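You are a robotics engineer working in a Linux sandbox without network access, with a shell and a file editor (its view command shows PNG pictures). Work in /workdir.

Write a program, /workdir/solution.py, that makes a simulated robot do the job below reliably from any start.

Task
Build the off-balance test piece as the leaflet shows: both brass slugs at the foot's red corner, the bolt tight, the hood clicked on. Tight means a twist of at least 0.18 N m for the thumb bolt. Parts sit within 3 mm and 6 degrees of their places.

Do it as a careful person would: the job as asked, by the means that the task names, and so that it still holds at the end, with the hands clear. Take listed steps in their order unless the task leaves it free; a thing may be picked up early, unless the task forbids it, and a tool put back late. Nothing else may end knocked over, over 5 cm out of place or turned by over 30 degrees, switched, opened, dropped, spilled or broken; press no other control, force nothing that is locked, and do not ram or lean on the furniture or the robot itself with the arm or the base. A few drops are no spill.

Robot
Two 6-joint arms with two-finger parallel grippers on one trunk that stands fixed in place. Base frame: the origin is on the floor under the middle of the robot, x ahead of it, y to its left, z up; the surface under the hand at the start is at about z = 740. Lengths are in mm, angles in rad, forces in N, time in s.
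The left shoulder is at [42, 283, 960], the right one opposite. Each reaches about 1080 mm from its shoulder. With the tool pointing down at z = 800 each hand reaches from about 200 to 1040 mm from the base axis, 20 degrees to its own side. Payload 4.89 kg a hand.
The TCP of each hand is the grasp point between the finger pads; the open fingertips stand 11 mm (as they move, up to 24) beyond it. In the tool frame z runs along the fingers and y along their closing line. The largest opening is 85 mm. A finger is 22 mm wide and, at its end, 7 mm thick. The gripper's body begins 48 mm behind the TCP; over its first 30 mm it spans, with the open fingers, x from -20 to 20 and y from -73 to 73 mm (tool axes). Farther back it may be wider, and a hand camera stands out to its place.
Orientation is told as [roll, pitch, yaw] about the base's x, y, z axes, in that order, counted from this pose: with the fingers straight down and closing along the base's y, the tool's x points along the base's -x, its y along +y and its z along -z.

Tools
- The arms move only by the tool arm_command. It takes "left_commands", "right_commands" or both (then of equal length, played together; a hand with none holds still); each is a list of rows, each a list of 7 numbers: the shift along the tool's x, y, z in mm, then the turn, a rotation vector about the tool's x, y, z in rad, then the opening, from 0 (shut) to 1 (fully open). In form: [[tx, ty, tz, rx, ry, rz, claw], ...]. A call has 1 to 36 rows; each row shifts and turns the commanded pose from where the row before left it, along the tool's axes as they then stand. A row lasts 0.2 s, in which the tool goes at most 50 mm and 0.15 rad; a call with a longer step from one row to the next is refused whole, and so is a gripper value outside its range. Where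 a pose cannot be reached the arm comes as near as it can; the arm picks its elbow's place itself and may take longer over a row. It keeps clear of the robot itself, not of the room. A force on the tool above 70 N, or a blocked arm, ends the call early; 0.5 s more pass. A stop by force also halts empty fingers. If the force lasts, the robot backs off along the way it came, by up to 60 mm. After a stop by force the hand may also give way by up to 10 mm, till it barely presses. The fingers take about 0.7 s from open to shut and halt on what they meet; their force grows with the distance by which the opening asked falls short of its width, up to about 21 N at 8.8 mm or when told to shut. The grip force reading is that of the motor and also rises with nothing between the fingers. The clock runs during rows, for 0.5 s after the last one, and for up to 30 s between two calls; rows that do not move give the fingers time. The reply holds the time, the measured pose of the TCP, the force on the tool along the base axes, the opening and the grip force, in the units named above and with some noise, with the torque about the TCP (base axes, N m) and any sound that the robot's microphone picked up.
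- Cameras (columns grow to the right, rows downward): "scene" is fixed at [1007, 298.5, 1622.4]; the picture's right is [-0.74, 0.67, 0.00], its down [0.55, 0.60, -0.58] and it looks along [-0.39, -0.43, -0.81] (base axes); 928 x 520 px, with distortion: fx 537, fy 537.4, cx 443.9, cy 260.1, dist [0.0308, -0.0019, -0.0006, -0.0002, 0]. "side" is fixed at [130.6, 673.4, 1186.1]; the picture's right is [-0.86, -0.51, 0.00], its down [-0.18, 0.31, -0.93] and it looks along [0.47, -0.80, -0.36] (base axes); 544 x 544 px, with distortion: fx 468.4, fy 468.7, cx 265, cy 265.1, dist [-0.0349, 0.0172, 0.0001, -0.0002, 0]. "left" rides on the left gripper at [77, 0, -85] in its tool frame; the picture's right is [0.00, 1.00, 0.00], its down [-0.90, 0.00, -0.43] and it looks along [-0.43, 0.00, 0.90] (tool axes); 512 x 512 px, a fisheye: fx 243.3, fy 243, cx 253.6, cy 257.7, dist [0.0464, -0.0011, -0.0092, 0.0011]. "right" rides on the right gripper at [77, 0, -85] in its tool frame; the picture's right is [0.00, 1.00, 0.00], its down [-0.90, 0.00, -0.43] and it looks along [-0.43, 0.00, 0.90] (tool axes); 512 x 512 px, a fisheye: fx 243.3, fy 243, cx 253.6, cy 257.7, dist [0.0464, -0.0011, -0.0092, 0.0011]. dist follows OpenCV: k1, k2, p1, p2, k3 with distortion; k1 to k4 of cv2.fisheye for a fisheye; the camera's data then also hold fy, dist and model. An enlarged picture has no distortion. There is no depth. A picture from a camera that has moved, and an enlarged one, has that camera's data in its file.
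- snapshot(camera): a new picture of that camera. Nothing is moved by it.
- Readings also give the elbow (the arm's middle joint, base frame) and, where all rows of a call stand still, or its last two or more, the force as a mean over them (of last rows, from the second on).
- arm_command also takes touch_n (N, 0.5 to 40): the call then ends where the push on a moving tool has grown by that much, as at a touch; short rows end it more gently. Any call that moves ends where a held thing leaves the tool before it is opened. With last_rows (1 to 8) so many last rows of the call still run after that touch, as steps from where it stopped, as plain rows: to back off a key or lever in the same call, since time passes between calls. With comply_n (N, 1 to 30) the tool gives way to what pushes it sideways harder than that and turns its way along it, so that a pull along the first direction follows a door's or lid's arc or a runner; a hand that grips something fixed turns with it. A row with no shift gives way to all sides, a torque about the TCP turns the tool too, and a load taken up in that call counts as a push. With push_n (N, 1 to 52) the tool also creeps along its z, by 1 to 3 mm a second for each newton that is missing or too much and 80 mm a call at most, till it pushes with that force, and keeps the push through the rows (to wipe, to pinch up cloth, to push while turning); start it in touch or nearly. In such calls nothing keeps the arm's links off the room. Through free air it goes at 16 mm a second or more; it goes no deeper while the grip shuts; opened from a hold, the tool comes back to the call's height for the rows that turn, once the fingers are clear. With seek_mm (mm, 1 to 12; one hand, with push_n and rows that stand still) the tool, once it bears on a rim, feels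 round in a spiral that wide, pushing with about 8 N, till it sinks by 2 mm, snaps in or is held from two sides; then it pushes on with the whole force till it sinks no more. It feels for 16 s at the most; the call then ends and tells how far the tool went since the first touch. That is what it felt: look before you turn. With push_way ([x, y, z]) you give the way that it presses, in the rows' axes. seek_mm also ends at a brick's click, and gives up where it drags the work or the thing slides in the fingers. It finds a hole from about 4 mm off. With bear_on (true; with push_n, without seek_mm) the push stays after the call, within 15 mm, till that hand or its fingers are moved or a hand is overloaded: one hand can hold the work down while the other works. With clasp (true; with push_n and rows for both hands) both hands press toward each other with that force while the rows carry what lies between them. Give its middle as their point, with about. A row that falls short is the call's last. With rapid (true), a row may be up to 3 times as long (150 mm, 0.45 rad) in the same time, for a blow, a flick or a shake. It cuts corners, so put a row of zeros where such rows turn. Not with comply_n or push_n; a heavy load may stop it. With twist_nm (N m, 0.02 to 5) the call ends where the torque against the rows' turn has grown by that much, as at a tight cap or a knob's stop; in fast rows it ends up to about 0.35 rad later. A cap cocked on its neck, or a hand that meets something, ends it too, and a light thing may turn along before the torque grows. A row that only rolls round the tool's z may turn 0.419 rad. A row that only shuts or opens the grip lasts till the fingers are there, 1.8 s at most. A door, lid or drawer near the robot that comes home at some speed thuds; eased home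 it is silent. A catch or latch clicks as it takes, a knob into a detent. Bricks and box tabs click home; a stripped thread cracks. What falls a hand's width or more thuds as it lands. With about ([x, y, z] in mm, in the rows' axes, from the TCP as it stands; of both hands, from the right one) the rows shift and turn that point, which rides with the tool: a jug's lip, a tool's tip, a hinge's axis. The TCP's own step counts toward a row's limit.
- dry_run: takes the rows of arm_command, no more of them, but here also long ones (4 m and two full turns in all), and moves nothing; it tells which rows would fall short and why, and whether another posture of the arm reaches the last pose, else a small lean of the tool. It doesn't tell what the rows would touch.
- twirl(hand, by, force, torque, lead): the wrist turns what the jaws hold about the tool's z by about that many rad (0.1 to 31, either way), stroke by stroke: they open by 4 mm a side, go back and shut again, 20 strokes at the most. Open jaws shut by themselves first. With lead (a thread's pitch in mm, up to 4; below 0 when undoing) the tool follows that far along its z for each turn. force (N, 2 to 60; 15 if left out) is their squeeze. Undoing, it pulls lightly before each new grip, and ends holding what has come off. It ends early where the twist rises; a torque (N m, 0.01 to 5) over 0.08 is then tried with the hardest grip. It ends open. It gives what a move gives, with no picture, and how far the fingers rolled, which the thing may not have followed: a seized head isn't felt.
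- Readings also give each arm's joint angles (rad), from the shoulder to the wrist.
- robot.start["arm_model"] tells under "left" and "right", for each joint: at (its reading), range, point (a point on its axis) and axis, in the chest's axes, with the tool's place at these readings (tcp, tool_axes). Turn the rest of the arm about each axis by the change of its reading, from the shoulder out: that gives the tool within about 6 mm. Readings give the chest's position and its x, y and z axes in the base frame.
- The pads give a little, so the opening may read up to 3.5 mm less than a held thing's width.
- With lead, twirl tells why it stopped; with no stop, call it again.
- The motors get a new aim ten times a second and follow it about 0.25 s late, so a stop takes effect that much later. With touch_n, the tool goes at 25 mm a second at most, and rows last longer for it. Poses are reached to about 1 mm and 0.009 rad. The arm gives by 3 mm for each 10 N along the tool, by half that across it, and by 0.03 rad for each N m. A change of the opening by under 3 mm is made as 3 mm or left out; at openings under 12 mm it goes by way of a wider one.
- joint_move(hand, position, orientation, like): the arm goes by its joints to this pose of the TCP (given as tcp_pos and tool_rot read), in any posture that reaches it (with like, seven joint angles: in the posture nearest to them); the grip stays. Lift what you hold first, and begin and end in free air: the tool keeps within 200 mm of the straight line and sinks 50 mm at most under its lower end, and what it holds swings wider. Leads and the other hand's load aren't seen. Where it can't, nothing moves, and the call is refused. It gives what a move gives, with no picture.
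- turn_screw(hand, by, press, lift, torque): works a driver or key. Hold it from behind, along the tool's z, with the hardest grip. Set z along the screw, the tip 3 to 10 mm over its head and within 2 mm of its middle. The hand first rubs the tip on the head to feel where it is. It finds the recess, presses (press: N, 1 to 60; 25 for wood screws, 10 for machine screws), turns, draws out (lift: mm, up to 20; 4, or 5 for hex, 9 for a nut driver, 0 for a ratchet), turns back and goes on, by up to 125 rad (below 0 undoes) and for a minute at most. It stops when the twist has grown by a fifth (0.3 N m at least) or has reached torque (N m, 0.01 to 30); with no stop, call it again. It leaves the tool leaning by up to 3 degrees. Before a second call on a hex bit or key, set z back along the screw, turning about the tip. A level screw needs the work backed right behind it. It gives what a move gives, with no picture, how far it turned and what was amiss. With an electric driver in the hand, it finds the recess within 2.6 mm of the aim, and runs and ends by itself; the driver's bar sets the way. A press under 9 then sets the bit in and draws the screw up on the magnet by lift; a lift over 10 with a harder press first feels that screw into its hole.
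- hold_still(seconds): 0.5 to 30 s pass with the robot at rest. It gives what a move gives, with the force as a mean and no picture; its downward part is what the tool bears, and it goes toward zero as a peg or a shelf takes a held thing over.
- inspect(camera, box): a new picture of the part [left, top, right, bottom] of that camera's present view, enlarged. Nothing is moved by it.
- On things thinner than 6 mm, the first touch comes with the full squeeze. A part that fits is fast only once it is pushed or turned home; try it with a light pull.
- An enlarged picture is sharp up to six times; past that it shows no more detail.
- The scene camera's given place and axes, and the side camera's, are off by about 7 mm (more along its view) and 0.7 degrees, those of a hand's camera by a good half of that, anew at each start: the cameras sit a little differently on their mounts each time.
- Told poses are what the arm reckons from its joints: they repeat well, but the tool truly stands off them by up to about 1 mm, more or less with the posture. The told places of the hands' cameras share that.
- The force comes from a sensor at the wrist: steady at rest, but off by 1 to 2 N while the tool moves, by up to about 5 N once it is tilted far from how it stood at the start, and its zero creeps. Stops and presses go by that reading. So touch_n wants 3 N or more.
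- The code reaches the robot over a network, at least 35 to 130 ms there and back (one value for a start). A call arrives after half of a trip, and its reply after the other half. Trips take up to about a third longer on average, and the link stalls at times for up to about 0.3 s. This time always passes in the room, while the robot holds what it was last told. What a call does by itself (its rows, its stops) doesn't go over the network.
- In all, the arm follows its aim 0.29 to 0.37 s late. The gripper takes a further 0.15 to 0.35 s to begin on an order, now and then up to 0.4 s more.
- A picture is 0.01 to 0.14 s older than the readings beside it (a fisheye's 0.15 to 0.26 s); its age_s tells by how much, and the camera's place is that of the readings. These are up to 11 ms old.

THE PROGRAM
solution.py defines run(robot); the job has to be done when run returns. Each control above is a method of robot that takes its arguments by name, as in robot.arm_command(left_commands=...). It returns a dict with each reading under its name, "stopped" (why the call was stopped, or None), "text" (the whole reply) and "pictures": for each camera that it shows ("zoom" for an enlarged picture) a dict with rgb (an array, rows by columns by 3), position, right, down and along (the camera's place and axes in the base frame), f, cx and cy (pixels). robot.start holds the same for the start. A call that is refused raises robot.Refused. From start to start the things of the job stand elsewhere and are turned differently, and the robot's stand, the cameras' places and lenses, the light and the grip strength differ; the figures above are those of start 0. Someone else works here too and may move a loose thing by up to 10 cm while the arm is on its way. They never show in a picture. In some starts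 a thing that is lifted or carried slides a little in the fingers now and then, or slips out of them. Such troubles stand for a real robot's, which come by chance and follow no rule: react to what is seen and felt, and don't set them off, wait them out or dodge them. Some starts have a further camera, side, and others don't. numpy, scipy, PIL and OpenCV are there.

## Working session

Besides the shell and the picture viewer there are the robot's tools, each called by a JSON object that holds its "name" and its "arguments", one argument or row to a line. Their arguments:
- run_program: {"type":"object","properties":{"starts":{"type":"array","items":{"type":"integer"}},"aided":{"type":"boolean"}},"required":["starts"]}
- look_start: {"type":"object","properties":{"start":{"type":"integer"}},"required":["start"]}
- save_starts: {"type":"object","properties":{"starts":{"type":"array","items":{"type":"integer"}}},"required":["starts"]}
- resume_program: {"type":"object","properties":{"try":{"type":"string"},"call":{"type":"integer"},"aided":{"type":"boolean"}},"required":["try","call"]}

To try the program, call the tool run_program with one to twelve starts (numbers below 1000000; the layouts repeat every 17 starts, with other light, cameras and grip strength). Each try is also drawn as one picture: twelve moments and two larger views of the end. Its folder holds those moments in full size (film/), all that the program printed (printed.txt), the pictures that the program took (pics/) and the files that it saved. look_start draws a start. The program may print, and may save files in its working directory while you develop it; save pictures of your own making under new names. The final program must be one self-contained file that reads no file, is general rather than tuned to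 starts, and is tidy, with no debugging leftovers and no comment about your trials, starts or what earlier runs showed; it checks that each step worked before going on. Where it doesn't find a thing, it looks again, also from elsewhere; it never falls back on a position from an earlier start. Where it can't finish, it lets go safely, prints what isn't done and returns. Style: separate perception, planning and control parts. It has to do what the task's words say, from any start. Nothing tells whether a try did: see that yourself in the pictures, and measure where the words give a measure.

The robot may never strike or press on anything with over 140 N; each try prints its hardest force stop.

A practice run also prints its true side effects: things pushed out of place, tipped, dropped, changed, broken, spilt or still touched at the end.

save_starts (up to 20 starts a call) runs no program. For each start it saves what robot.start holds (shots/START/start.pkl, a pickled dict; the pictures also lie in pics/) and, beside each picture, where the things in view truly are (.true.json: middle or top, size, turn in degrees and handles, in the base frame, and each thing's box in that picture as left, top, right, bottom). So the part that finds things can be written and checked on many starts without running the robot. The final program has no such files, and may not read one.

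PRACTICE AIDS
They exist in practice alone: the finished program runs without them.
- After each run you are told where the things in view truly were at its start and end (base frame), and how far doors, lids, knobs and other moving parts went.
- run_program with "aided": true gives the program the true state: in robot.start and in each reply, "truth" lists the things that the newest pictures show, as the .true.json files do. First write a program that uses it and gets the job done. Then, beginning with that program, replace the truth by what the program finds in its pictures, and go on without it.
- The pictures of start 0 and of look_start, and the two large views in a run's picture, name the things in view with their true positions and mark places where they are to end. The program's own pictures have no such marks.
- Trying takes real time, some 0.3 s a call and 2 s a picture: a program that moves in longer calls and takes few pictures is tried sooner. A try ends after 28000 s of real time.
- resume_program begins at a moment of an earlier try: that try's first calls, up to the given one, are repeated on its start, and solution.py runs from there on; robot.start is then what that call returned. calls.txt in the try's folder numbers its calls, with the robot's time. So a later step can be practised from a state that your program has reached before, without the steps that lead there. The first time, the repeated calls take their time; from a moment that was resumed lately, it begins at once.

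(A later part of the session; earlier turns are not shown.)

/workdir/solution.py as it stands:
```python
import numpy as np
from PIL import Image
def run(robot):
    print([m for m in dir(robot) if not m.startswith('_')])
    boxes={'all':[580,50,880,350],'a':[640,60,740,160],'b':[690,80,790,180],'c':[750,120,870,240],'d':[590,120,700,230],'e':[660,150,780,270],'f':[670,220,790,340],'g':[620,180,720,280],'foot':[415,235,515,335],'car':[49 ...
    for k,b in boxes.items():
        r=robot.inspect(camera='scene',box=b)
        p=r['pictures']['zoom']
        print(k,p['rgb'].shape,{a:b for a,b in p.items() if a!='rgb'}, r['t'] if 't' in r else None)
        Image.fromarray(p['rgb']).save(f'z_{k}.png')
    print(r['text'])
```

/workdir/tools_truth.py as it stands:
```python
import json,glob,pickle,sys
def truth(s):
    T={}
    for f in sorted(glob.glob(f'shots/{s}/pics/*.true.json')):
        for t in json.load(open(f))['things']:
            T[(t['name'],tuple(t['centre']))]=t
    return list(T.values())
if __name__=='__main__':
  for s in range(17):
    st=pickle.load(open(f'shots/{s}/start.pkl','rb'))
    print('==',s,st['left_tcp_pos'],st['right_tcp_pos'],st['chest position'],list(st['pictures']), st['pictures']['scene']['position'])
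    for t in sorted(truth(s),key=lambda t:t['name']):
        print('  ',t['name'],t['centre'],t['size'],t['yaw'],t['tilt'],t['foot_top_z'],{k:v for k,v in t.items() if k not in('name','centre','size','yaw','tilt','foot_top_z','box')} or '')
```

View /workdir/pics/leaf.png

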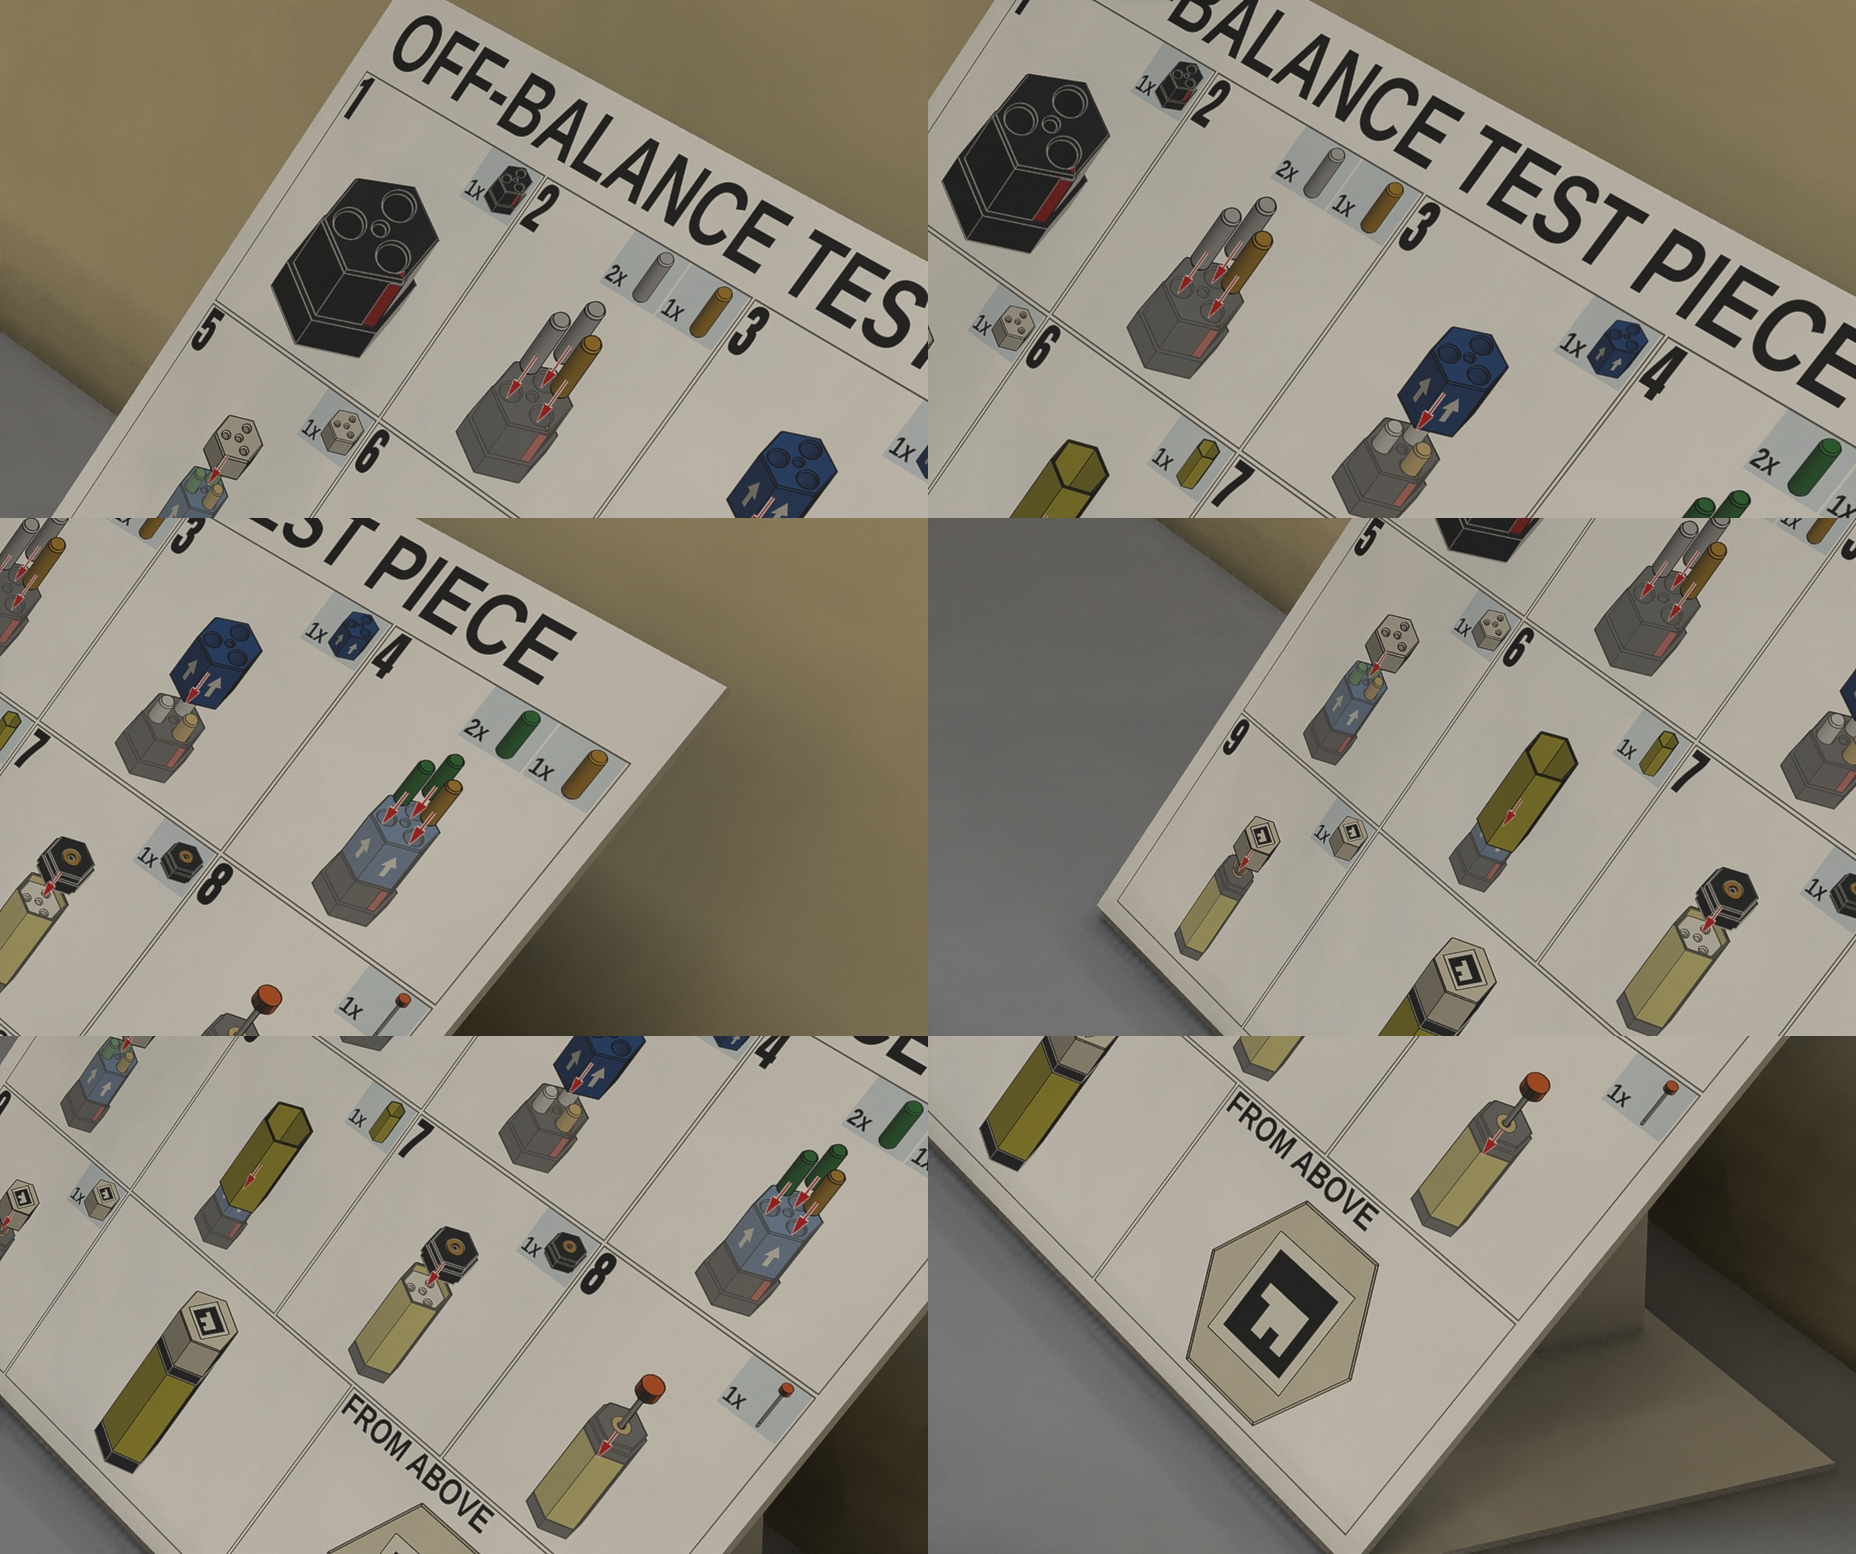

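View /workdir/pics/parts.png

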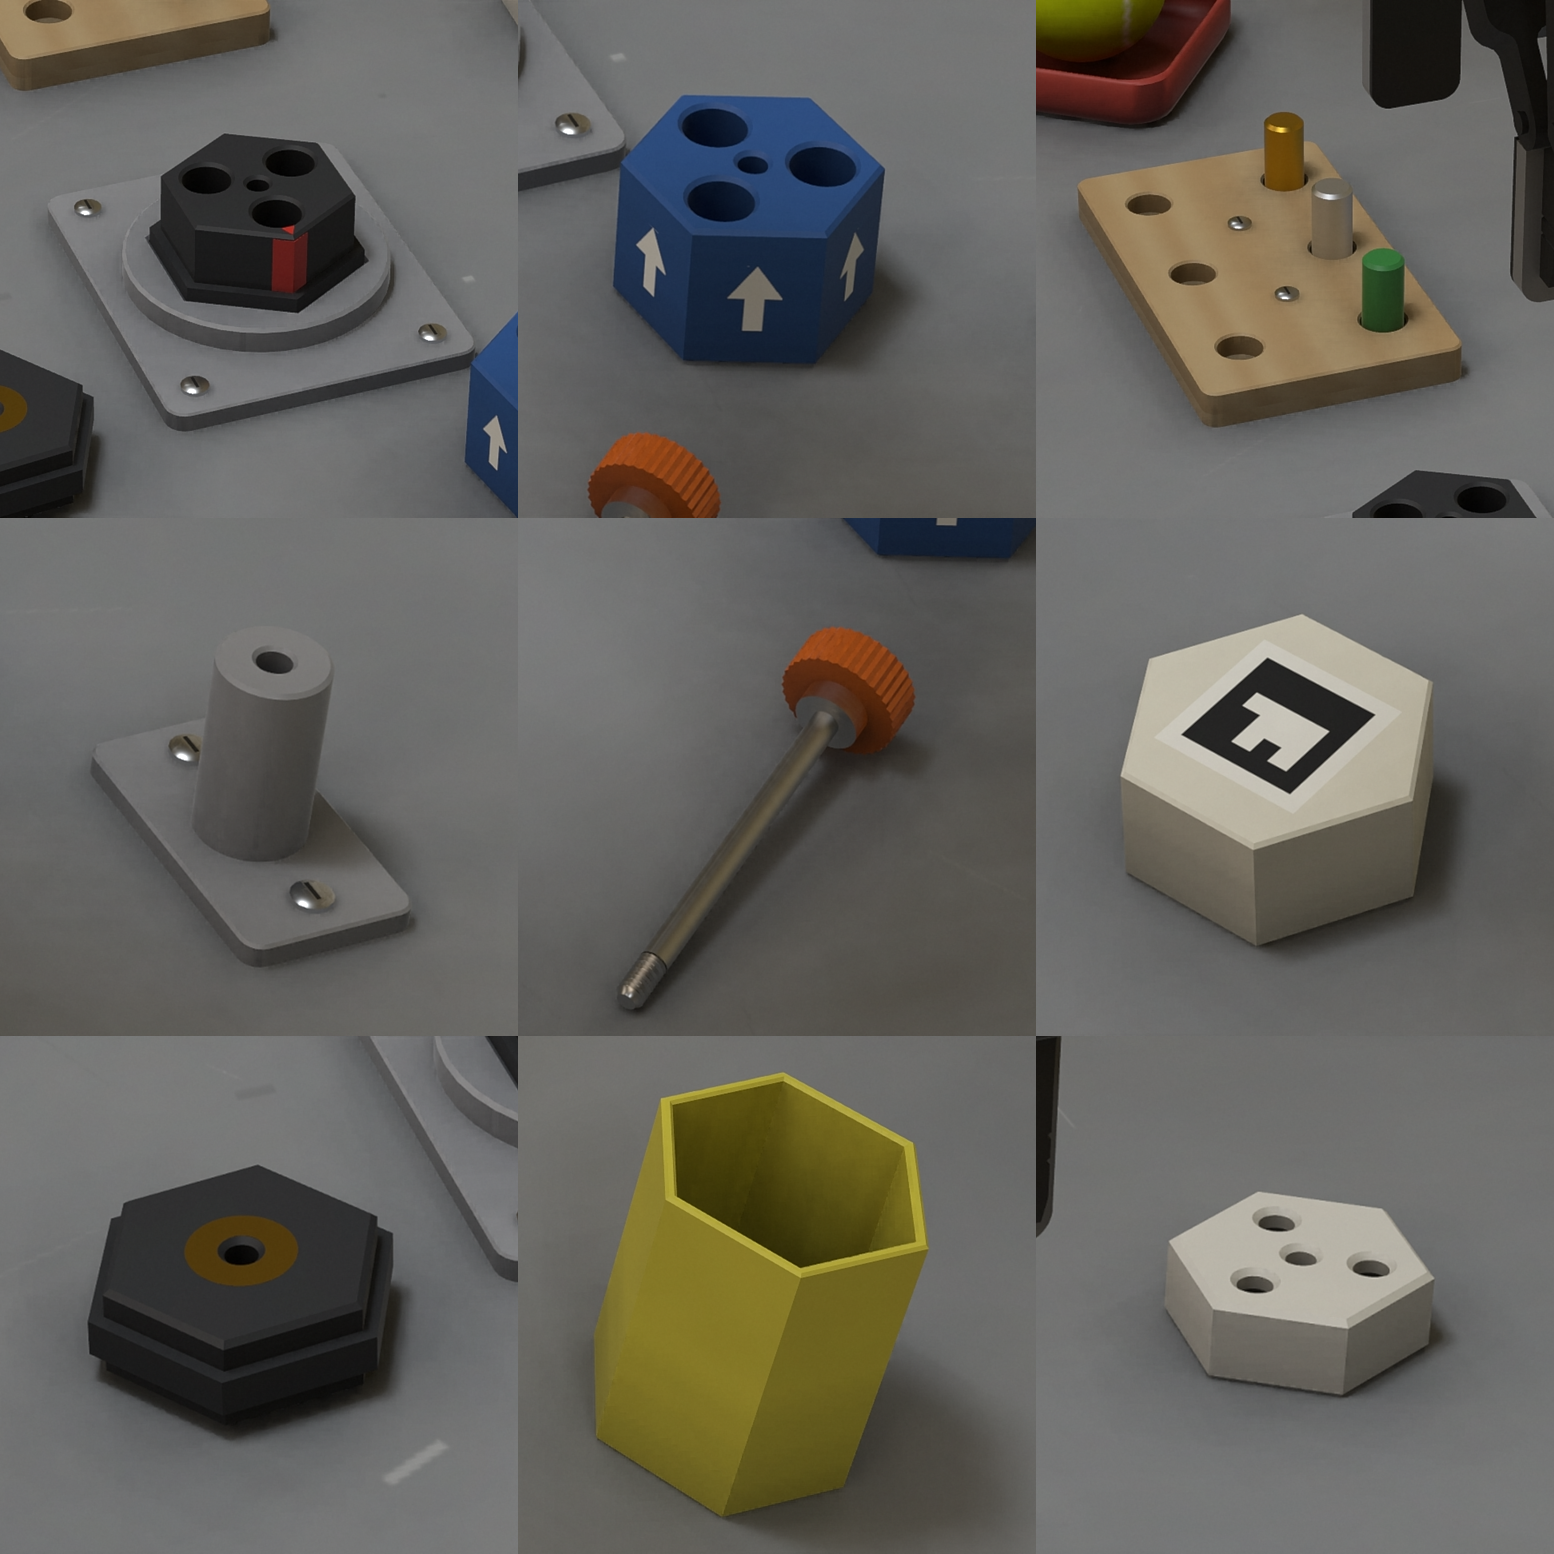

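```bash
cd /workdir; mkdir -p exp
cat > exp/base.py <<'E'
import numpy as np, time, pickle
from scipy.spatial.transform import Rotation as Rot
R0=np.diag([-1.,1,-1])
def tool(yaw=0,pitch=0,roll=0):
    return Rot.from_euler('z',yaw,degrees=True).as_matrix()@Rot.from_euler('y',pitch,degrees=True).as_matrix()@Rot.from_euler('x',roll,degrees=True).as_matrix()@R0
class Arm:
    def __init__(s,robot,h):
        s.r=robot;s.h=h;s.claw=1.0;s.upd(robot.start); s.cp,s.cR=s.p.copy(),s.R.copy()
    def upd(s,rep):
        s.rep=rep
        s.p=np.array(rep[s.h+'_tcp_pos']);s.R=Rot.from_euler('xyz',rep[s.h+'_tool_rot']).as_matrix()@R0
    def rows(s,p,R,step=45,turn=.14,claw=None):
        if claw is not None: s.claw=claw
        d=np.asarray(p,float)-s.p; w=Rot.from_matrix(s.R.T@R).as_rotvec()
        n=max(1,int(np.ceil(max(np.linalg.norm(d)/step,np.linalg.norm(w)/turn))))
        out=[]
        for i in range(n):
            Ri=s.R@Rot.from_rotvec(w*i/n).as_matrix()
            out.append([*map(float,Ri.T@d/n),*map(float,w/n),s.claw])
        return out
    def cmd(s,rows,**k):
        t=time.time()
        rep=s.r.arm_command(**{s.h+'_commands':rows},**k);s.upd(rep);s.dt=time.time()-t
        return rep
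    def go(s,p,R=None,step=45,claw=None,still=1,turn=.14,say=True,**k):
        R=s.R if R is None else R
        rows=s.rows(p,R,step,turn,claw)+[[0,0,0,0,0,0,s.claw]]*still
        while rows:
            rep=s.cmd(rows[:36],**k); rows=rows[36:]
            if rep['stopped']: break
        if say: print(s.h,'go',np.round(p,1),'err',np.round(s.p-p,1),np.round(Rot.from_matrix(s.R@R.T).as_rotvec(),3),'F',rep[s.h+'_ft_force'],'w',rep[s.h+'_grip_width'],'t',rep['t'],'real %.1f'%s.dt,rep['stopped'] or '')
        return rep
    def grip(s,w):
        s.claw=float(w/85.)
        return s.cmd([[0,0,0,0,0,0,s.claw]])
E
cat > exp/e1.py <<'E'
def run(robot):
    L=Arm(robot,'left');Rr=Arm(robot,'right')
    Rr.go([450,-550,1080],tool(0))
    rep=L.go([645,50,900],tool(0))
    print(rep['text']); print(list(rep), {k:list(v) for k,v in rep['pictures'].items()})
    for i in range(3):
        L.cmd([[0,0,0,0,0,0,1]]*2); print(L.p,L.rep['left_tool_rot'],L.dt)
    for i in range(3): L.go([645,50,900],tool(0))
    for b in ([0,0,512,512],[128,128,384,384],[213,213,298,298],[300,100,400,200],[50,300,150,400],[200,200,300,250]):
        t=time.time(); r=robot.inspect(camera='left',box=b); p=r['pictures']['zoom']
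        print(b,p['rgb'].shape,{a:c for a,c in p.items() if a!='rgb'},time.time()-t,r['text'],list(r))
    t=time.time(); r=robot.snapshot(camera='left'); p=r['pictures']['left']; print({a:c for a,c in p.items() if a!='rgb'},time.time()-t,list(r))
    L.go([645,50,830],tool(0))
    L.go([645,50,830],tool(90))
    L.go([645,50,830],tool(-90))
    L.go([645,50,850],tool(0,30))
    L.go([645,50,850],tool(0,-30))
    print(robot.dry_run(left_commands=[[-400,0,0,0,0,0,1]]))
    for w in (60,40,20,10,0):
        L.grip(w); print(w,L.rep['left_grip_width'],L.rep['left_gripper_force'],L.rep['t'])
E
cat exp/base.py exp/e1.py > solution.py
```

```text
(no output)
```

{"name": "run_program", "arguments": {
  "starts": [0],
  "aided": true
}}

```text
start 0: the program ran to its end; ended at 37 s after 26 calls; force stops 0; side effects: none; picture: runs/003_start0/film.png
truly, at the start (base frame, mm): brass slug middle [552.0, 38.0, 756.0], turned -107.0 degrees; aluminium slug middle [512.0, 223.0, 756.0], turned -124.0 degrees; aluminium slug middle [731.0, 128.0, 756.0], turned -49.0 degrees; brass slug middle [713.0, 267.0, 756.0], turned 38.0 degrees; green plastic slug middle [535.0, 163.0, 756.0], turned -22.0 degrees; green plastic slug middle [672.0, 122.0, 756.0], turned -159.0 degrees; slug carrier middle [674.0, -174.0, 759.0], turned 22.0 degrees; slug keeper middle [807.0, 119.0, 750.0], turned -108.0 degrees; six-sided sleeve middle [824.0, -278.0, 781.0], turned 35.0 degrees; end plate middle [478.0, -205.0, 751.0], turned 163.0 degrees; thumb bolt middle [793.0, -42.0, 748.0], turned -54.0 degrees; marker hood middle [592.0, -71.0, 753.0], turned 166.0 degrees; test piece foot middle [645.0, 50.0, 762.0], turned -90.0 degrees; tennis ball middle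 [668.0, 444.0, 777.0], turned 110.0 degrees; small red dish middle [668.0, 444.0, 750.0], turned -70.0 degrees
truly, at the end (base frame, mm): brass slug middle [552.0, 38.0, 756.0], turned -107.0 degrees; aluminium slug middle [512.0, 223.0, 756.0], turned -124.0 degrees; aluminium slug middle [731.0, 128.0, 756.0], turned -49.0 degrees; brass slug middle [713.0, 267.0, 756.0], turned 38.0 degrees; green plastic slug middle [535.0, 163.0, 756.0], turned -22.0 degrees; green plastic slug middle [672.0, 122.0, 756.0], turned -159.0 degrees; slug carrier middle [674.0, -174.0, 759.0], turned 22.0 degrees; slug keeper middle [807.0, 119.0, 750.0], turned -108.0 degrees; six-sided sleeve middle [824.0, -278.0, 781.0], turned 35.0 degrees; end plate middle [478.0, -205.0, 751.0], turned 163.0 degrees; thumb bolt middle [793.0, -42.0, 748.0], turned -54.0 degrees; marker hood middle [592.0, -71.0, 753.0], turned 166.0 degrees; test piece foot middle [645.0, 50.0, 762.0], turned -90.0 degrees; test piece leaflet middle [1019.0, -44.0, 873.0], turned -80.0 degrees; tennis ball middle [668.0, 444.0, 777.0], turned 110.0 degrees; small red dish middle [668.0, 444.0, 750.0], turned -70.0 degrees
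 from here; it does with the tool turned by [0.0, -0.524, 0.0] rad about the base axes)', 'truth': [{'name': 'brass slug', 'centre': [552.0, 38.0, 756.0], 'size': [14.0, 14.0, 32.0], 'yaw': -107.0, 'tilt': 0, 'foot_top_z': [740.0, 772.0]}, {'name': 'aluminium slug', 'centre': [512.0, 223.0, 756.0], 'size': [14.0, 14.0, 32.0], 'yaw': -124.0, 'tilt': 0, 'foot_top_z': [740.0, 772.0]}, {'name': 'aluminium slug', 'centre': [731.0, 128.0, 756.0], 'size': [14.0, 14.0, 32.0], 'yaw': -49.0, 'tilt': 0, 'foot_top_z': [740.0, 772.0]}, {'name': 'brass slug', 'centre': [713.0, 267.0, 756.0], 'size': [14.0, 14.0, 32.0], 'yaw': 38.0, 'tilt': 0, 'foot_top_z': [740.0, 772.0]}, {'name': 'green plastic slug', 'centre': [535.0, 163.0, 756.0], 'size': [14.0, 14.0, 32.0], 'yaw': -22.0, 'tilt': 0, 'foot_top_z': [740.0, 772.0]}, {'name': 'green plastic slug', 'centre': [672.0, 122.0, 756.0], 'size': [14.0, 14.0, 32.0], 'yaw': -159.0, 'tilt': 0, 'foot_top_z': [740.0, 772.0]}, {'name': 'slug carrier', 'centre': [674.0, -174.0, 759.0], 'size': [58.0, 50.0, 37.0], 'yaw': 22.0, 'tilt': 0, 'foot_top_z': [740.0, 777.0]}, {'name': 'slug keeper', 'centre': [807.0, 119.0, 750.0], 'size': [58.0, 50.0, 19.0], 'yaw': -108.0, 'tilt': 0, 'foot_top_z': [740.0, 759.0]}, {'name': 'six-sided sleeve', 'centre': [824.0, -278.0, 781.0], 'size': [65.0, 56.0, 83.0], 'yaw': 35.0, 'tilt': 0, 'foot_top_z': [740.0, 823.0]}, {'name': 'end plate', 'centre': [478.0, -205.0, 751.0], 'size': [65.0, 56.0, 21.0], 'yaw': 163.0, 'tilt': 0, 'foot_top_z': [740.0, 761.0]}, {'name': 'thumb bolt', 'centre': [793.0, -42.0, 748.0], 'size': [26.0, 26.0, 98.0], 'yaw': -54.0, 'tilt': 83, 'foot_top_z': [730.0, 766.0]}, {'name': 'marker hood', 'centre': [592.0, -71.0, 753.0], 'size': [65.0, 56.0, 27.0], 'yaw': 166.0, 'tilt': 0, 'foot_top_z': [740.0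, 767.0]}, {'name': 'test piece foot', 'centre': [645.0, 50.0, 762.0], 'size': [65.0, 56.0, 32.0], 'yaw': -90.0, 'tilt': 0, 'foot_top_z': [746.0, 778.0]}, {'name': 'test piece leaflet', 'centre': [1019.0, -44.0, 873.0], 'size': [420.0, 193.0, 265.0], 'yaw': -80.0, 'tilt': 0, 'foot_top_z': [740.0, 1005.0]}, {'name': 'tennis ball', 'centre': [668.0, 444.0, 777.0], 'size': [66.0, 66.0, 66.0], 'yaw': 110.0, 'tilt': 0, 'foot_top_z': [744.0, 810.0]}, {'name': 'small red dish', 'centre': [668.0, 444.0, 750.0], 'size': [95.0, 95.0, 20.0], 'yaw': -70.0, 'tilt': 0, 'foot_top_z': [740.0, 760.0]}], 'pictures': {}}
60 60.4 0.0 30.9
40 40.4 0.0 32.3
20 20.4 0.0 33.9
10 10.4 0.1 35.3
0 0.0 15.9 36.7
```

```bash
cd /workdir; d=$(ls -d runs/*|tail -1); cat $d/printed.txt | cut -c1-600; ls $d/pics | grep png | tr '\n' ' '
```

```text
right go [ 450 -550 1080] err [ 0.4 -0.4  0.5] [0.002 0.    0.   ] F [0.5, 0.4, 0.6] w 85.2 t 2.6 real 1.7 
left go [645  50 900] err [-0.2  0.  -0.1] [0.    0.002 0.   ] F [-0.8, 0.3, -0.2] w 85.2 t 4.8 real 1.9 
t: 4.8
left_tcp_pos: [644.8, 50.0, 899.9]
left_tool_rot: [0.0, 0.002, 0.0]
left_ft_force: [-0.8, 0.3, -0.2]
left_ft_torque: [-0.04, -0.09, 0.01]
left_grip_width: 85.2
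left_gripper_force: 0.1
left_joint angles: [0.368, 0.569, 0.0, 1.468, 2.035, 1.571, 0.37]
left_elbow: [271.1, 330.9, 1317.9]
right_tcp_pos: [450.1, -550.4, 1080.5]
right_tool_rot: [0.0, 0.0, 0.0]
right_ft_force: [0.4, 0.0, 0.3]
right_ft_torque: [0.01, 0.07, 0.0]
right_grip_width: 85.2
right_gripper_force: 0.0
right_joint angles: [-0.654, -0.236, 0.0, 1.937, 1.7, 1.571, -0.654]
right_elbow: [-15.2, -354.0, 1373.0]
left joints allow a turn about the tool's z of: [3.316, -2.618]
chest position: [0.0, 0.1, 959.9]
chest axes: [[1.0, -0.0001, 0.0], [0.0001, 1.0, -0.0001], [0.0, 0.0001, 1.0]]
['stopped', 'text', 't', 'left_tcp_pos', 'left_tool_rot', 'left_ft_force', 'left_ft_torque', 'left_grip_width', 'left_gripper_force', 'left_joint angles', 'left_elbow', 'right_tcp_pos', 'right_tool_rot', 'right_ft_force', 'right_ft_torque', 'right_grip_width', 'right_gripper_force', 'right_joint angles', 'right_elbow', "left joints allow a turn about the tool's z of", 'chest position', 'chest axes', 'truth', 'pictures'] {}
[644.8  50.1 900. ] [0.0, 0.0, 0.002] 1.036121129989624
[644.8  50.1 900. ] [0.0, 0.0, 0.002] 2.4526431560516357
[644.8  50.1 900. ] [0.0, 0.0, 0.002] 0.8604040145874023
left go [645  50 900] err [-0.2  0.1  0. ] [0.    0.    0.002] F [-0.7, 0.4, 0.0] w 85.2 t 9.5 real 1.0 
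left go [645  50 900] err [ 0.4 -0.2  0.1] [0. 0. 0.] F [-0.2, -0.1, 0.3] w 85.2 t 10.7 real 0.8 
left go [645  50 900] err [ 0.4 -0.1  0.2] [0. 0. 0.] F [-0.2, -0.3, 0.2] w 85.2 t 11.9 real 0.8 
[0, 0, 512, 512] (512, 512, 3) {'position': array([568.5,  49.8, 984.8]), 'right': array([ 0.0011,  1.    , -0.001 ]), 'down': array([ 9.019e-01, -6.000e-04,  4.320e-01]), 'along': array([ 0.432 , -0.0013, -0.9019]), 'f': 119.4, 'cx': 255.8, 'cy': 255.8, 'age_s': 0.234} 1.9772508144378662 0.49 times; it has an f, cx and cy of its own ['stopped', 'text', '0.49 times; it has an f, cx and cy of its own', 'truth', 'pictures']
[128, 128, 384, 384] (512, 512, 3) {'position': array([568.5,  49.8, 984.8]), 'right': array([ 0.001,  1.   , -0.001]), 'down': array([ 9.019e-01, -6.000e-04,  4.320e-01]), 'along': array([ 0.432 , -0.0012, -0.9019]), 'f': 404.6, 'cx': 250.0, 'cy': 259.9, 'age_s': 0.22} 1.108253002166748 1.66 times; it has an f, cx and cy of its own ['stopped', 'text', '1.66 times; it has an f, cx and cy of its own', 'truth', 'pictures']
[213, 213, 298, 298] (512, 512, 3) {'position': array([568.5,  49.8, 984.8]), 'right': array([ 0.001,  1.   , -0.001]), 'down': array([ 9.019e-01, -6.000e-04,  4.320e-01]), 'along': array([ 0.432 , -0.0013, -0.9019]), 'f': 1437.4, 'cx': 244.3, 'cy': 269.5, 'age_s': 0.23} 0.9785068035125732 5.91 times; it has an f, cx and cy of its own ['stopped', 'text', '5.91 times; it has an f, cx and cy of its own', 'truth', 'pictures']
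[300, 100, 400, 200] (512, 512, 3) {'position': array([568.5,  49.8, 984.8]), 'right': array([ 0.001,  1.   , -0.001]), 'down': array([ 9.019e-01, -6.000e-04,  4.320e-01]), 'along': array([ 0.432 , -0.0013, -0.9019]), 'f': 844.6, 'cx': -159.8, 'cy': 717.7, 'age_s': 0.216} 0.9853253364562988 3.47 times; it has an f, cx and cy of its own ['stopped', 'text', '3.47 times; it has an f, cx and cy of its own', 'truth', 'pictures']
[50, 300, 150, 400] (512, 512, 3) {'position': array([568.5,  49.8, 984.8]), 'right': array([ 0.0011,  1.    , -0.001 ]), 'down': array([ 9.019e-01, -6.000e-04,  4.320e-01]), 'along': array([ 0.432 , -0.0013, -0.9019]), 'f': 654.7, 'cx': 808.8, 'cy': -88.1, 'age_s': 0.212} 0.9122672080993652 2.69 times; it has an f, cx and cy of its own ['stopped', 'text', '2.69 times; it has an f, cx and cy of its own', 'truth', 'pictures']
[200, 200, 300, 250] (512, 512, 3) {'position': array([568.5,  49.8, 984.8]), 'right': array([ 0.001,  1.   , -0.001]), 'down': array([ 9.019e-01, -6.000e-04,  4.320e-01]), 'along': array([ 0.432 , -0.0012, -0.9019]), 'f': 1209.7, 'cx': 274.8, 'cy': 422.9, 'age_s': 0.209} 0.9948973655700684 4.97 times; it has an f, cx and cy of its own ['stopped', 'text', '4.97 times; it has an f, cx and cy of its own', 'truth', 'pictures']
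{'position': array([568.5,  49.8, 984.8]), 'right': array([ 0.001,  1.   , -0.001]), 'down': array([ 9.019e-01, -6.000e-04,  4.320e-01]), 'along': array([ 0.432 , -0.0013, -0.9019]), 'f': 243.3, 'cx': 253.6, 'cy': 257.7, 'fy': 243.0, 'dist': array([ 0.0464, -0.0011, -0.0092,  0.0011]), 'model': 'fisheye', 'age_s': 0.229} 1.1301765441894531 ['stopped', 'text', 'taken', 'truth', 'pictures']
left go [645  50 830] err [-0.2  0.4  0. ] [0.    0.    0.002] F [-1.1, 0.0, 0.2] w 85.2 t 14.2 real 1.0 
left go [645  50 830] err [-0.1  0.4  0.2] [ 0.     0.002 -0.003] F [-0.4, -0.4, 0.6] w 85.2 t 17.6 real 2.2 
left go [645  50 830] err [-0.9 -0.2  0.4] [ 0.002 -0.002 -0.001] F [-0.7, 0.1, -0.3] w 85.2 t 23.2 real 5.5 
left go [645  50 850] err [ 0.5  0.6 -0.3] [-0.004 -0.001 -0.001] F [-0.9, -1.0, -0.1] w 85.2 t 26.6 real 3.5 
left go [645  50 850] err [-0.8 -0.2  0.3] [ 0.     0.001 -0.002] F [-0.4, 0.1, -0.8] w 85.2 t 29.2 real 1.8 
{'stopped': None, 'text': 'left hand would fall short: row 1 (row 1: joint 3 at its end (1 is at the shoulder); short by 16.0 mm and 0.0 rad; no clear posture reaches the last pose from here; it does with the tool turned by [0.0, -0.524, 0.0] rad about the base axes)', 'left hand would fall short': 'row 1 (row 1: joint 3 at its end (1 is at the shoulder); short by 16.0 mm and 0.0 rad; no clear posture reaches the last pose from here; it does with the tool turned by [0.0, -0.524, 0.0] rad about the base axes)', 'truth': [{'name': 'brass slug', 'centre': [552.0, 38.0, 756.0], 'size': [14.0, 14.0
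60 60.4 0.0 30.9
40 40.4 0.0 32.3
20 20.4 0.0 33.9
10 10.4 0.1 35.3
0 0.0 15.9 36.7
000_left.png 000_right.png 000_scene.png 000_side.png 011_zoom.png 012_zoom.png 013_zoom.png 014_zoom.png 015_zoom.png 016_zoom.png 017_left.png 
```

```bash
cd /workdir; cat > mont.py <<'E'
import cv2,numpy as np,sys,glob
def mont(files,out,cols=3,size=512,label=True):
    L=[]
    for f in files:
        im=cv2.imread(f) if isinstance(f,str) else f
        s=size/max(im.shape[:2]); im=cv2.resize(im,None,fx=s,fy=s,interpolation=cv2.INTER_AREA if s<1 else cv2.INTER_CUBIC)
        if label and isinstance(f,str): cv2.putText(im,f.split('/')[-1][:-4],(4,14),0,.45,(0,255,255),1)
        L.append(im)
    H=max(i.shape[0] for i in L);W=max(i.shape[1] for i in L)
    L=[cv2.copyMakeBorder(i,0,H-i.shape[0],0,W-i.shape[1],0) for i in L]
    cols=min(cols,len(L))
    while len(L)%cols: L.append(np.zeros_like(L[0]))
    cv2.imwrite(out,np.vstack([np.hstack(L[j:j+cols]) for j in range(0,len(L),cols)]))
if __name__=='__main__':
    mont(sys.argv[3:],'/workdir/pics/m.png',int(sys.argv[1]),int(sys.argv[2]))
E
d=runs/003_start0/pics; python3 mont.py 2 512 $d/017_left.png $d/011_zoom.png $d/012_zoom.png $d/013_zoom.png
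```

```text
(no output)
```

View /workdir/pics/m.png

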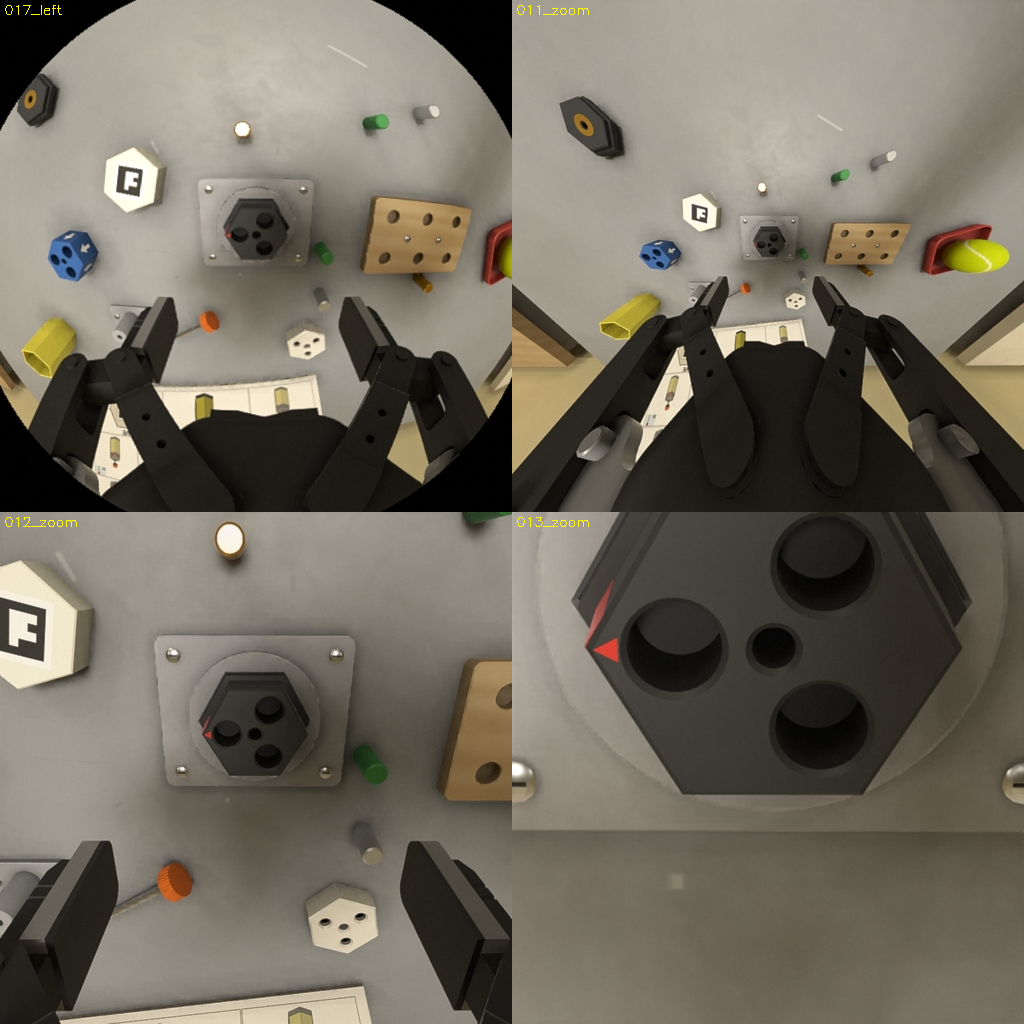

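```bash
cd /workdir; cat >> exp/base.py <<'E'
CAMP=np.array([77.,0,-85]); 
def fish(cam,P):
    X=(np.atleast_2d(P)-cam['position'])@np.array([cam['right'],cam['down'],cam['along']]).T
    r=np.hypot(X[:,0],X[:,1])+1e-9; th=np.arctan2(r,X[:,2]); k=cam['dist']
    td=th*(1+k[0]*th**2+k[1]*th**4+k[2]*th**6+k[3]*th**8)
    return np.c_[cam['f']*td*X[:,0]/r+cam['cx'],cam['fy']*td*X[:,1]/r+cam['cy']]
SHOTS=[]
def camnow(a):
    c=dict(a.r.start['pictures'][a.h]) if a.h in a.r.start['pictures'] else dict(f=243.3,fy=243.,cx=256,cy=256,dist=[0.0464,0,-0.009,0.001])
    c['position']=a.p+a.R@CAMP; c['right']=a.R@[0,1,0]; c['down']=a.R@[-.9016,0,-.4325]; c['along']=a.R@[-.4325,0,.9016]
    return c
def zoom(a,P,rad,tag):
    c=camnow(a); P=np.array(P,float); uv=fish(c,P)[0]; h=max(42,245*np.arcsin(min(.9,rad/np.linalg.norm(P-c['position']))))
    box=[int(np.clip(v,0,512)) for v in (uv[0]-h,uv[1]-h,uv[0]+h,uv[1]+h)]
    r=a.r.inspect(camera=a.h,box=box); p=dict(r['pictures']['zoom'])
    p.update(tag=tag,hand=a.h,tcp=a.p.copy(),R=a.R.copy(),truth=r.get('truth'),w=a.rep[a.h+'_grip_width'],P=P); SHOTS.append(p)
    return p
def dump(): pickle.dump(SHOTS,open('shots.pkl','wb'))
def find(rep,name): return [t for t in rep['truth'] if t['name']==name]
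def lookat(a,P,yaw,pitch=0,d=150,down=0):
    R=tool(yaw,pitch); ray=R@Rot.from_euler('y',-down,degrees=True).apply([-.4325,0,.9016])
    a.go(np.array(P)-ray*d-R@CAMP,R,still=2,say=False)
E
cat > exp/e2.py <<'E'
def run(robot):
    L=Arm(robot,'left');Rr=Arm(robot,'right')
    T=robot.start['truth']
    Rr.go([450,-550,1080],tool(0))
    L.go([450,100,800],tool(0))
    for w in (85,56,50,26,14,0):
        L.grip(w); L.go([450,100,768],still=0,say=False)
        L.cmd([[0,0,2,0,0,0,L.claw]]*12,touch_n=3); print(w,L.rep['left_grip_width'],L.p,L.rep['left_ft_force'],L.rep['stopped'])
        r=robot.hold_still(seconds=.6); print('   ',r['left_tcp_pos'],r['left_ft_force']); L.upd(r)
        L.go([450,100,790],say=False)
        zoom(L,L.p+[0,0,-10],60 if w>30 else 35,f'fingers{w}')
    L.grip(85); L.go([450,100,900])
    def views(a,P,rad,tag,d=170,yaws=(0,-100,100)):
        a.go([*a.p[:2],930],say=False)
        for y in yaws:
            lookat(a,P,y,0,d); zoom(a,P,rad,tag)
        lookat(a,P,0,-25,d+20); zoom(a,P,rad,tag)
        lookat(a,P,0,25,d+20); zoom(a,P,rad,tag)
    views(L,[645,50,770],42,'foot'); zoom(L,[645,50,750],85,'plate')
    views(L,[807,119,752],38,'keeper',190,(0,-60,60))
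    views(L,[655,250,750],95,'rack',220,(0,-90))
    views(L,[552,38,756],25,'slug',170,(0,-100))
    L.go([450,550,1080],tool(0))
    Rr.go([592,-71,950],tool(0))
    views(Rr,[592,-71,755],42,'hood',190)
    views(Rr,[478,-205,752],42,'end',190)
    views(Rr,[674,-174,760],42,'carrier',200)
    views(Rr,[824,-278,785],58,'sleeve',200,(0,-60,60))
    views(Rr,[793,-42,748],58,'bolt',200,(0,-60,60))
    views(Rr,[770,-125,760],45,'stand',200,(0,-60,60))
    dump()
E
cat exp/base.py exp/e2.py > solution.py
```

```text
(no output)
```

{"name": "run_program", "arguments": {
  "starts": [0],
  "aided": true
}}

```text
start 0: the program ran to its end; ended at 220 s after 149 calls; force stops 0; side effects: none; picture: runs/004_start0/film.png
truly, at the start (base frame, mm): brass slug middle [552.0, 38.0, 756.0], turned -107.0 degrees; aluminium slug middle [512.0, 223.0, 756.0], turned -124.0 degrees; aluminium slug middle [731.0, 128.0, 756.0], turned -49.0 degrees; brass slug middle [713.0, 267.0, 756.0], turned 38.0 degrees; green plastic slug middle [535.0, 163.0, 756.0], turned -22.0 degrees; green plastic slug middle [672.0, 122.0, 756.0], turned -159.0 degrees; slug carrier middle [674.0, -174.0, 759.0], turned 22.0 degrees; slug keeper middle [807.0, 119.0, 750.0], turned -108.0 degrees; six-sided sleeve middle [824.0, -278.0, 781.0], turned 35.0 degrees; end plate middle [478.0, -205.0, 751.0], turned 163.0 degrees; thumb bolt middle [793.0, -42.0, 748.0], turned -54.0 degrees; marker hood middle [592.0, -71.0, 753.0], turned 166.0 degrees; test piece foot middle [645.0, 50.0, 762.0], turned -90.0 degrees; tennis ball middle [668.0, 444.0, 777.0], turned 110.0 degrees; small red dish middle [668.0, 444.0, 750.0], turned -70.0 degrees
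truly, at the end (base frame, mm): brass slug middle [552.0, 38.0, 756.0], turned -107.0 degrees; aluminium slug middle [512.0, 223.0, 756.0], turned -124.0 degrees; aluminium slug middle [731.0, 128.0, 756.0], turned -49.0 degrees; brass slug middle [713.0, 267.0, 756.0], turned 38.0 degrees; green plastic slug middle [535.0, 163.0, 756.0], turned -22.0 degrees; green plastic slug middle [672.0, 122.0, 756.0], turned -159.0 degrees; slug carrier middle [674.0, -174.0, 759.0], turned 22.0 degrees; slug keeper middle [807.0, 119.0, 750.0], turned -108.0 degrees; six-sided sleeve middle [824.0, -278.0, 781.0], turned 35.0 degrees; end plate middle [478.0, -205.0, 751.0], turned 163.0 degrees; thumb bolt middle [793.0, -42.0, 748.0], turned -54.0 degrees; marker hood middle [592.0, -71.0, 753.0], turned 166.0 degrees; test piece leaflet middle [1019.0, -44.0, 873.0], turned -80.0 degrees; test piece foot middle [645.0, 50.0, 762.0], turned -90.0 degrees; tennis ball middle [668.0, 444.0, 777.0], turned 110.0 degrees; small red dish middle [668.0, 444.0, 750.0], turned -70.0 degrees
right go [ 450 -550 1080] err [-0.1 -0.2  0.5] [0.002 0.    0.   ] F [0.4, 0.5, 0.6] w 85.2 t 2.6 real 2.5 
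left go [450 100 800] err [ 0.3 -0.5 -0.4] [0.    0.    0.002] F [-0.6, 0.4, 0.6] w 85.2 t 5.2 real 2.1 
85 85.2 [449.8 100.1 750.5] [-1.2, -0.3, 0.7] stopped in row 11 (left hand): the force on the tool changed by as much as was asked; the commanded pose now lies on the row's line, as far along as the tool got
    [449.7, 100.1, 750.5] [-1.6, -0.2, 0.4]
56 56.4 [449.9  99.9 759.6] [-0.7, 0.5, 0.2] stopped in row 7 (left hand): the force on the tool changed by as much as was asked; the commanded pose now lies on the row's line, as far along as the tool got
    [449.9, 99.9, 759.6] [-0.9, 0.5, -0.1]
50 50.4 [449.9 100.3 760.9] [-0.1, -0.5, 0.7] stopped in row 6 (left hand): the force on the tool changed by as much as was asked; the commanded pose now lies on the row's line, as far along as the tool got
    [449.9, 100.3, 760.9] [-0.5, -0.5, 0.5]
26 26.4 [449.9 100.3 763.8] [-0.6, 0.1, 0.7] stopped in row 5 (left hand): the force on the tool changed by as much as was asked; the commanded pose now lies on the row's line, as far along as the tool got
    [449.8, 100.3, 763.8] [-0.9, -0.3, -0.2]
14 14.4 [449.8 100.1 764.2] [-0.3, 0.3, 0.9] stopped in row 5 (left hand): the force on the tool changed by as much as was asked; the commanded pose now lies on the row's line, as far along as the tool got
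    [449.8, 100.1, 764.2] [-0.4, 0.2, 0.1]
0 0.0 [450.2  99.8 763.6] [-1.0, 0.5, 1.0] stopped in row 5 (left hand): the force on the tool changed by as much as was asked; the commanded pose now lies on the row's line, as far along as the tool got
    [450.1, 99.8, 763.6] [-1.3, 0.7, 1.0]
left go [450 100 900] err [0.1 0.6 0. ] [-0.002 -0.    -0.   ] F [-0.7, 0.0, -0.8] w 85.2 t 49.6 real 1.2 
left go [ 450  550 1080] err [-1.  -1.5  1.4] [-0.     0.005  0.002] F [-1.0, -0.6, -0.1] w 85.2 t 113.2 real 2.9 
right go [592 -71 950] err [-0.7 -0.2 -0.9] [-0.002  0.002  0.   ] F [0.2, -0.3, -0.2] w 85.2 t 116.6 real 3.4
```

```bash
cd /workdir; d=$(ls -d runs/*|tail -1); cat $d/printed.txt | cut -c1-300; python3 -c "
import pickle,cv2,sys
from mont import mont
S=pickle.load(open('$d/shots.pkl','rb'))
print([(i,s['tag']) for i,s in enumerate(S)])
mont([s['rgb'][...,::-1].copy() for s in S],'pics/m.png',9,200)"
```

```text
right go [ 450 -550 1080] err [-0.1 -0.2  0.5] [0.002 0.    0.   ] F [0.4, 0.5, 0.6] w 85.2 t 2.6 real 2.5 
left go [450 100 800] err [ 0.3 -0.5 -0.4] [0.    0.    0.002] F [-0.6, 0.4, 0.6] w 85.2 t 5.2 real 2.1 
85 85.2 [449.8 100.1 750.5] [-1.2, -0.3, 0.7] stopped in row 11 (left hand): the force on the tool changed by as much as was asked; the commanded pose now lies on the row's line, as far along as the tool got
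    [449.7, 100.1, 750.5] [-1.6, -0.2, 0.4]
56 56.4 [449.9  99.9 759.6] [-0.7, 0.5, 0.2] stopped in row 7 (left hand): the force on the tool changed by as much as was asked; the commanded pose now lies on the row's line, as far along as the tool got
    [449.9, 99.9, 759.6] [-0.9, 0.5, -0.1]
50 50.4 [449.9 100.3 760.9] [-0.1, -0.5, 0.7] stopped in row 6 (left hand): the force on the tool changed by as much as was asked; the commanded pose now lies on the row's line, as far along as the tool got
    [449.9, 100.3, 760.9] [-0.5, -0.5, 0.5]
26 26.4 [449.9 100.3 763.8] [-0.6, 0.1, 0.7] stopped in row 5 (left hand): the force on the tool changed by as much as was asked; the commanded pose now lies on the row's line, as far along as the tool got
    [449.8, 100.3, 763.8] [-0.9, -0.3, -0.2]
14 14.4 [449.8 100.1 764.2] [-0.3, 0.3, 0.9] stopped in row 5 (left hand): the force on the tool changed by as much as was asked; the commanded pose now lies on the row's line, as far along as the tool got
    [449.8, 100.1, 764.2] [-0.4, 0.2, 0.1]
0 0.0 [450.2  99.8 763.6] [-1.0, 0.5, 1.0] stopped in row 5 (left hand): the force on the tool changed by as much as was asked; the commanded pose now lies on the row's line, as far along as the tool got
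    [450.1, 99.8, 763.6] [-1.3, 0.7, 1.0]
left go [450 100 900] err [0.1 0.6 0. ] [-0.002 -0.    -0.   ] F [-0.7, 0.0, -0.8] w 85.2 t 49.6 real 1.2 
left go [ 450  550 1080] err [-1.  -1.5  1.4] [-0.     0.005  0.002] F [-1.0, -0.6, -0.1] w 85.2 t 113.2 real 2.9 
right go [592 -71 950] err [-0.7 -0.2 -0.9] [-0.002  0.002  0.   ] F [0.2, -0.3, -0.2] w 85.2 t 116.6 real 3.4 
[(0, 'fingers85'), (1, 'fingers56'), (2, 'fingers50'), (3, 'fingers26'), (4, 'fingers14'), (5, 'fingers0'), (6, 'foot'), (7, 'foot'), (8, 'foot'), (9, 'foot'), (10, 'foot'), (11, 'plate'), (12, 'keeper'), (13, 'keeper'), (14, 'keeper'), (15, 'keeper'), (16, 'keeper'), (17, 'rack'), (18, 'rack'), (19, 'rack'), (20, 'rack'), (21, 'slug'), (22, 'slug'), (23, 'slug'), (24, 'slug'), (25, 'hood'), (26, 'hood'), (27, 'hood'), (28, 'hood'), (29, 'hood'), (30, 'end'), (31, 'end'), (32, 'end'), (33, 'end'), (34, 'end'), (35, 'carrier'), (36, 'carrier'), (37, 'carrier'), (38, 'carrier'), (39, 'carrier'), (40, 'sleeve'), (41, 'sleeve'), (42, 'sleeve'), (43, 'sleeve'), (44, 'sleeve'), (45, 'bolt'), (46, 'bolt'), (47, 'bolt'), (48, 'bolt'), (49, 'bolt'), (50, 'stand'), (51, 'stand'), (52, 'stand'), (53, 'stand'), (54, 'stand')]
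```

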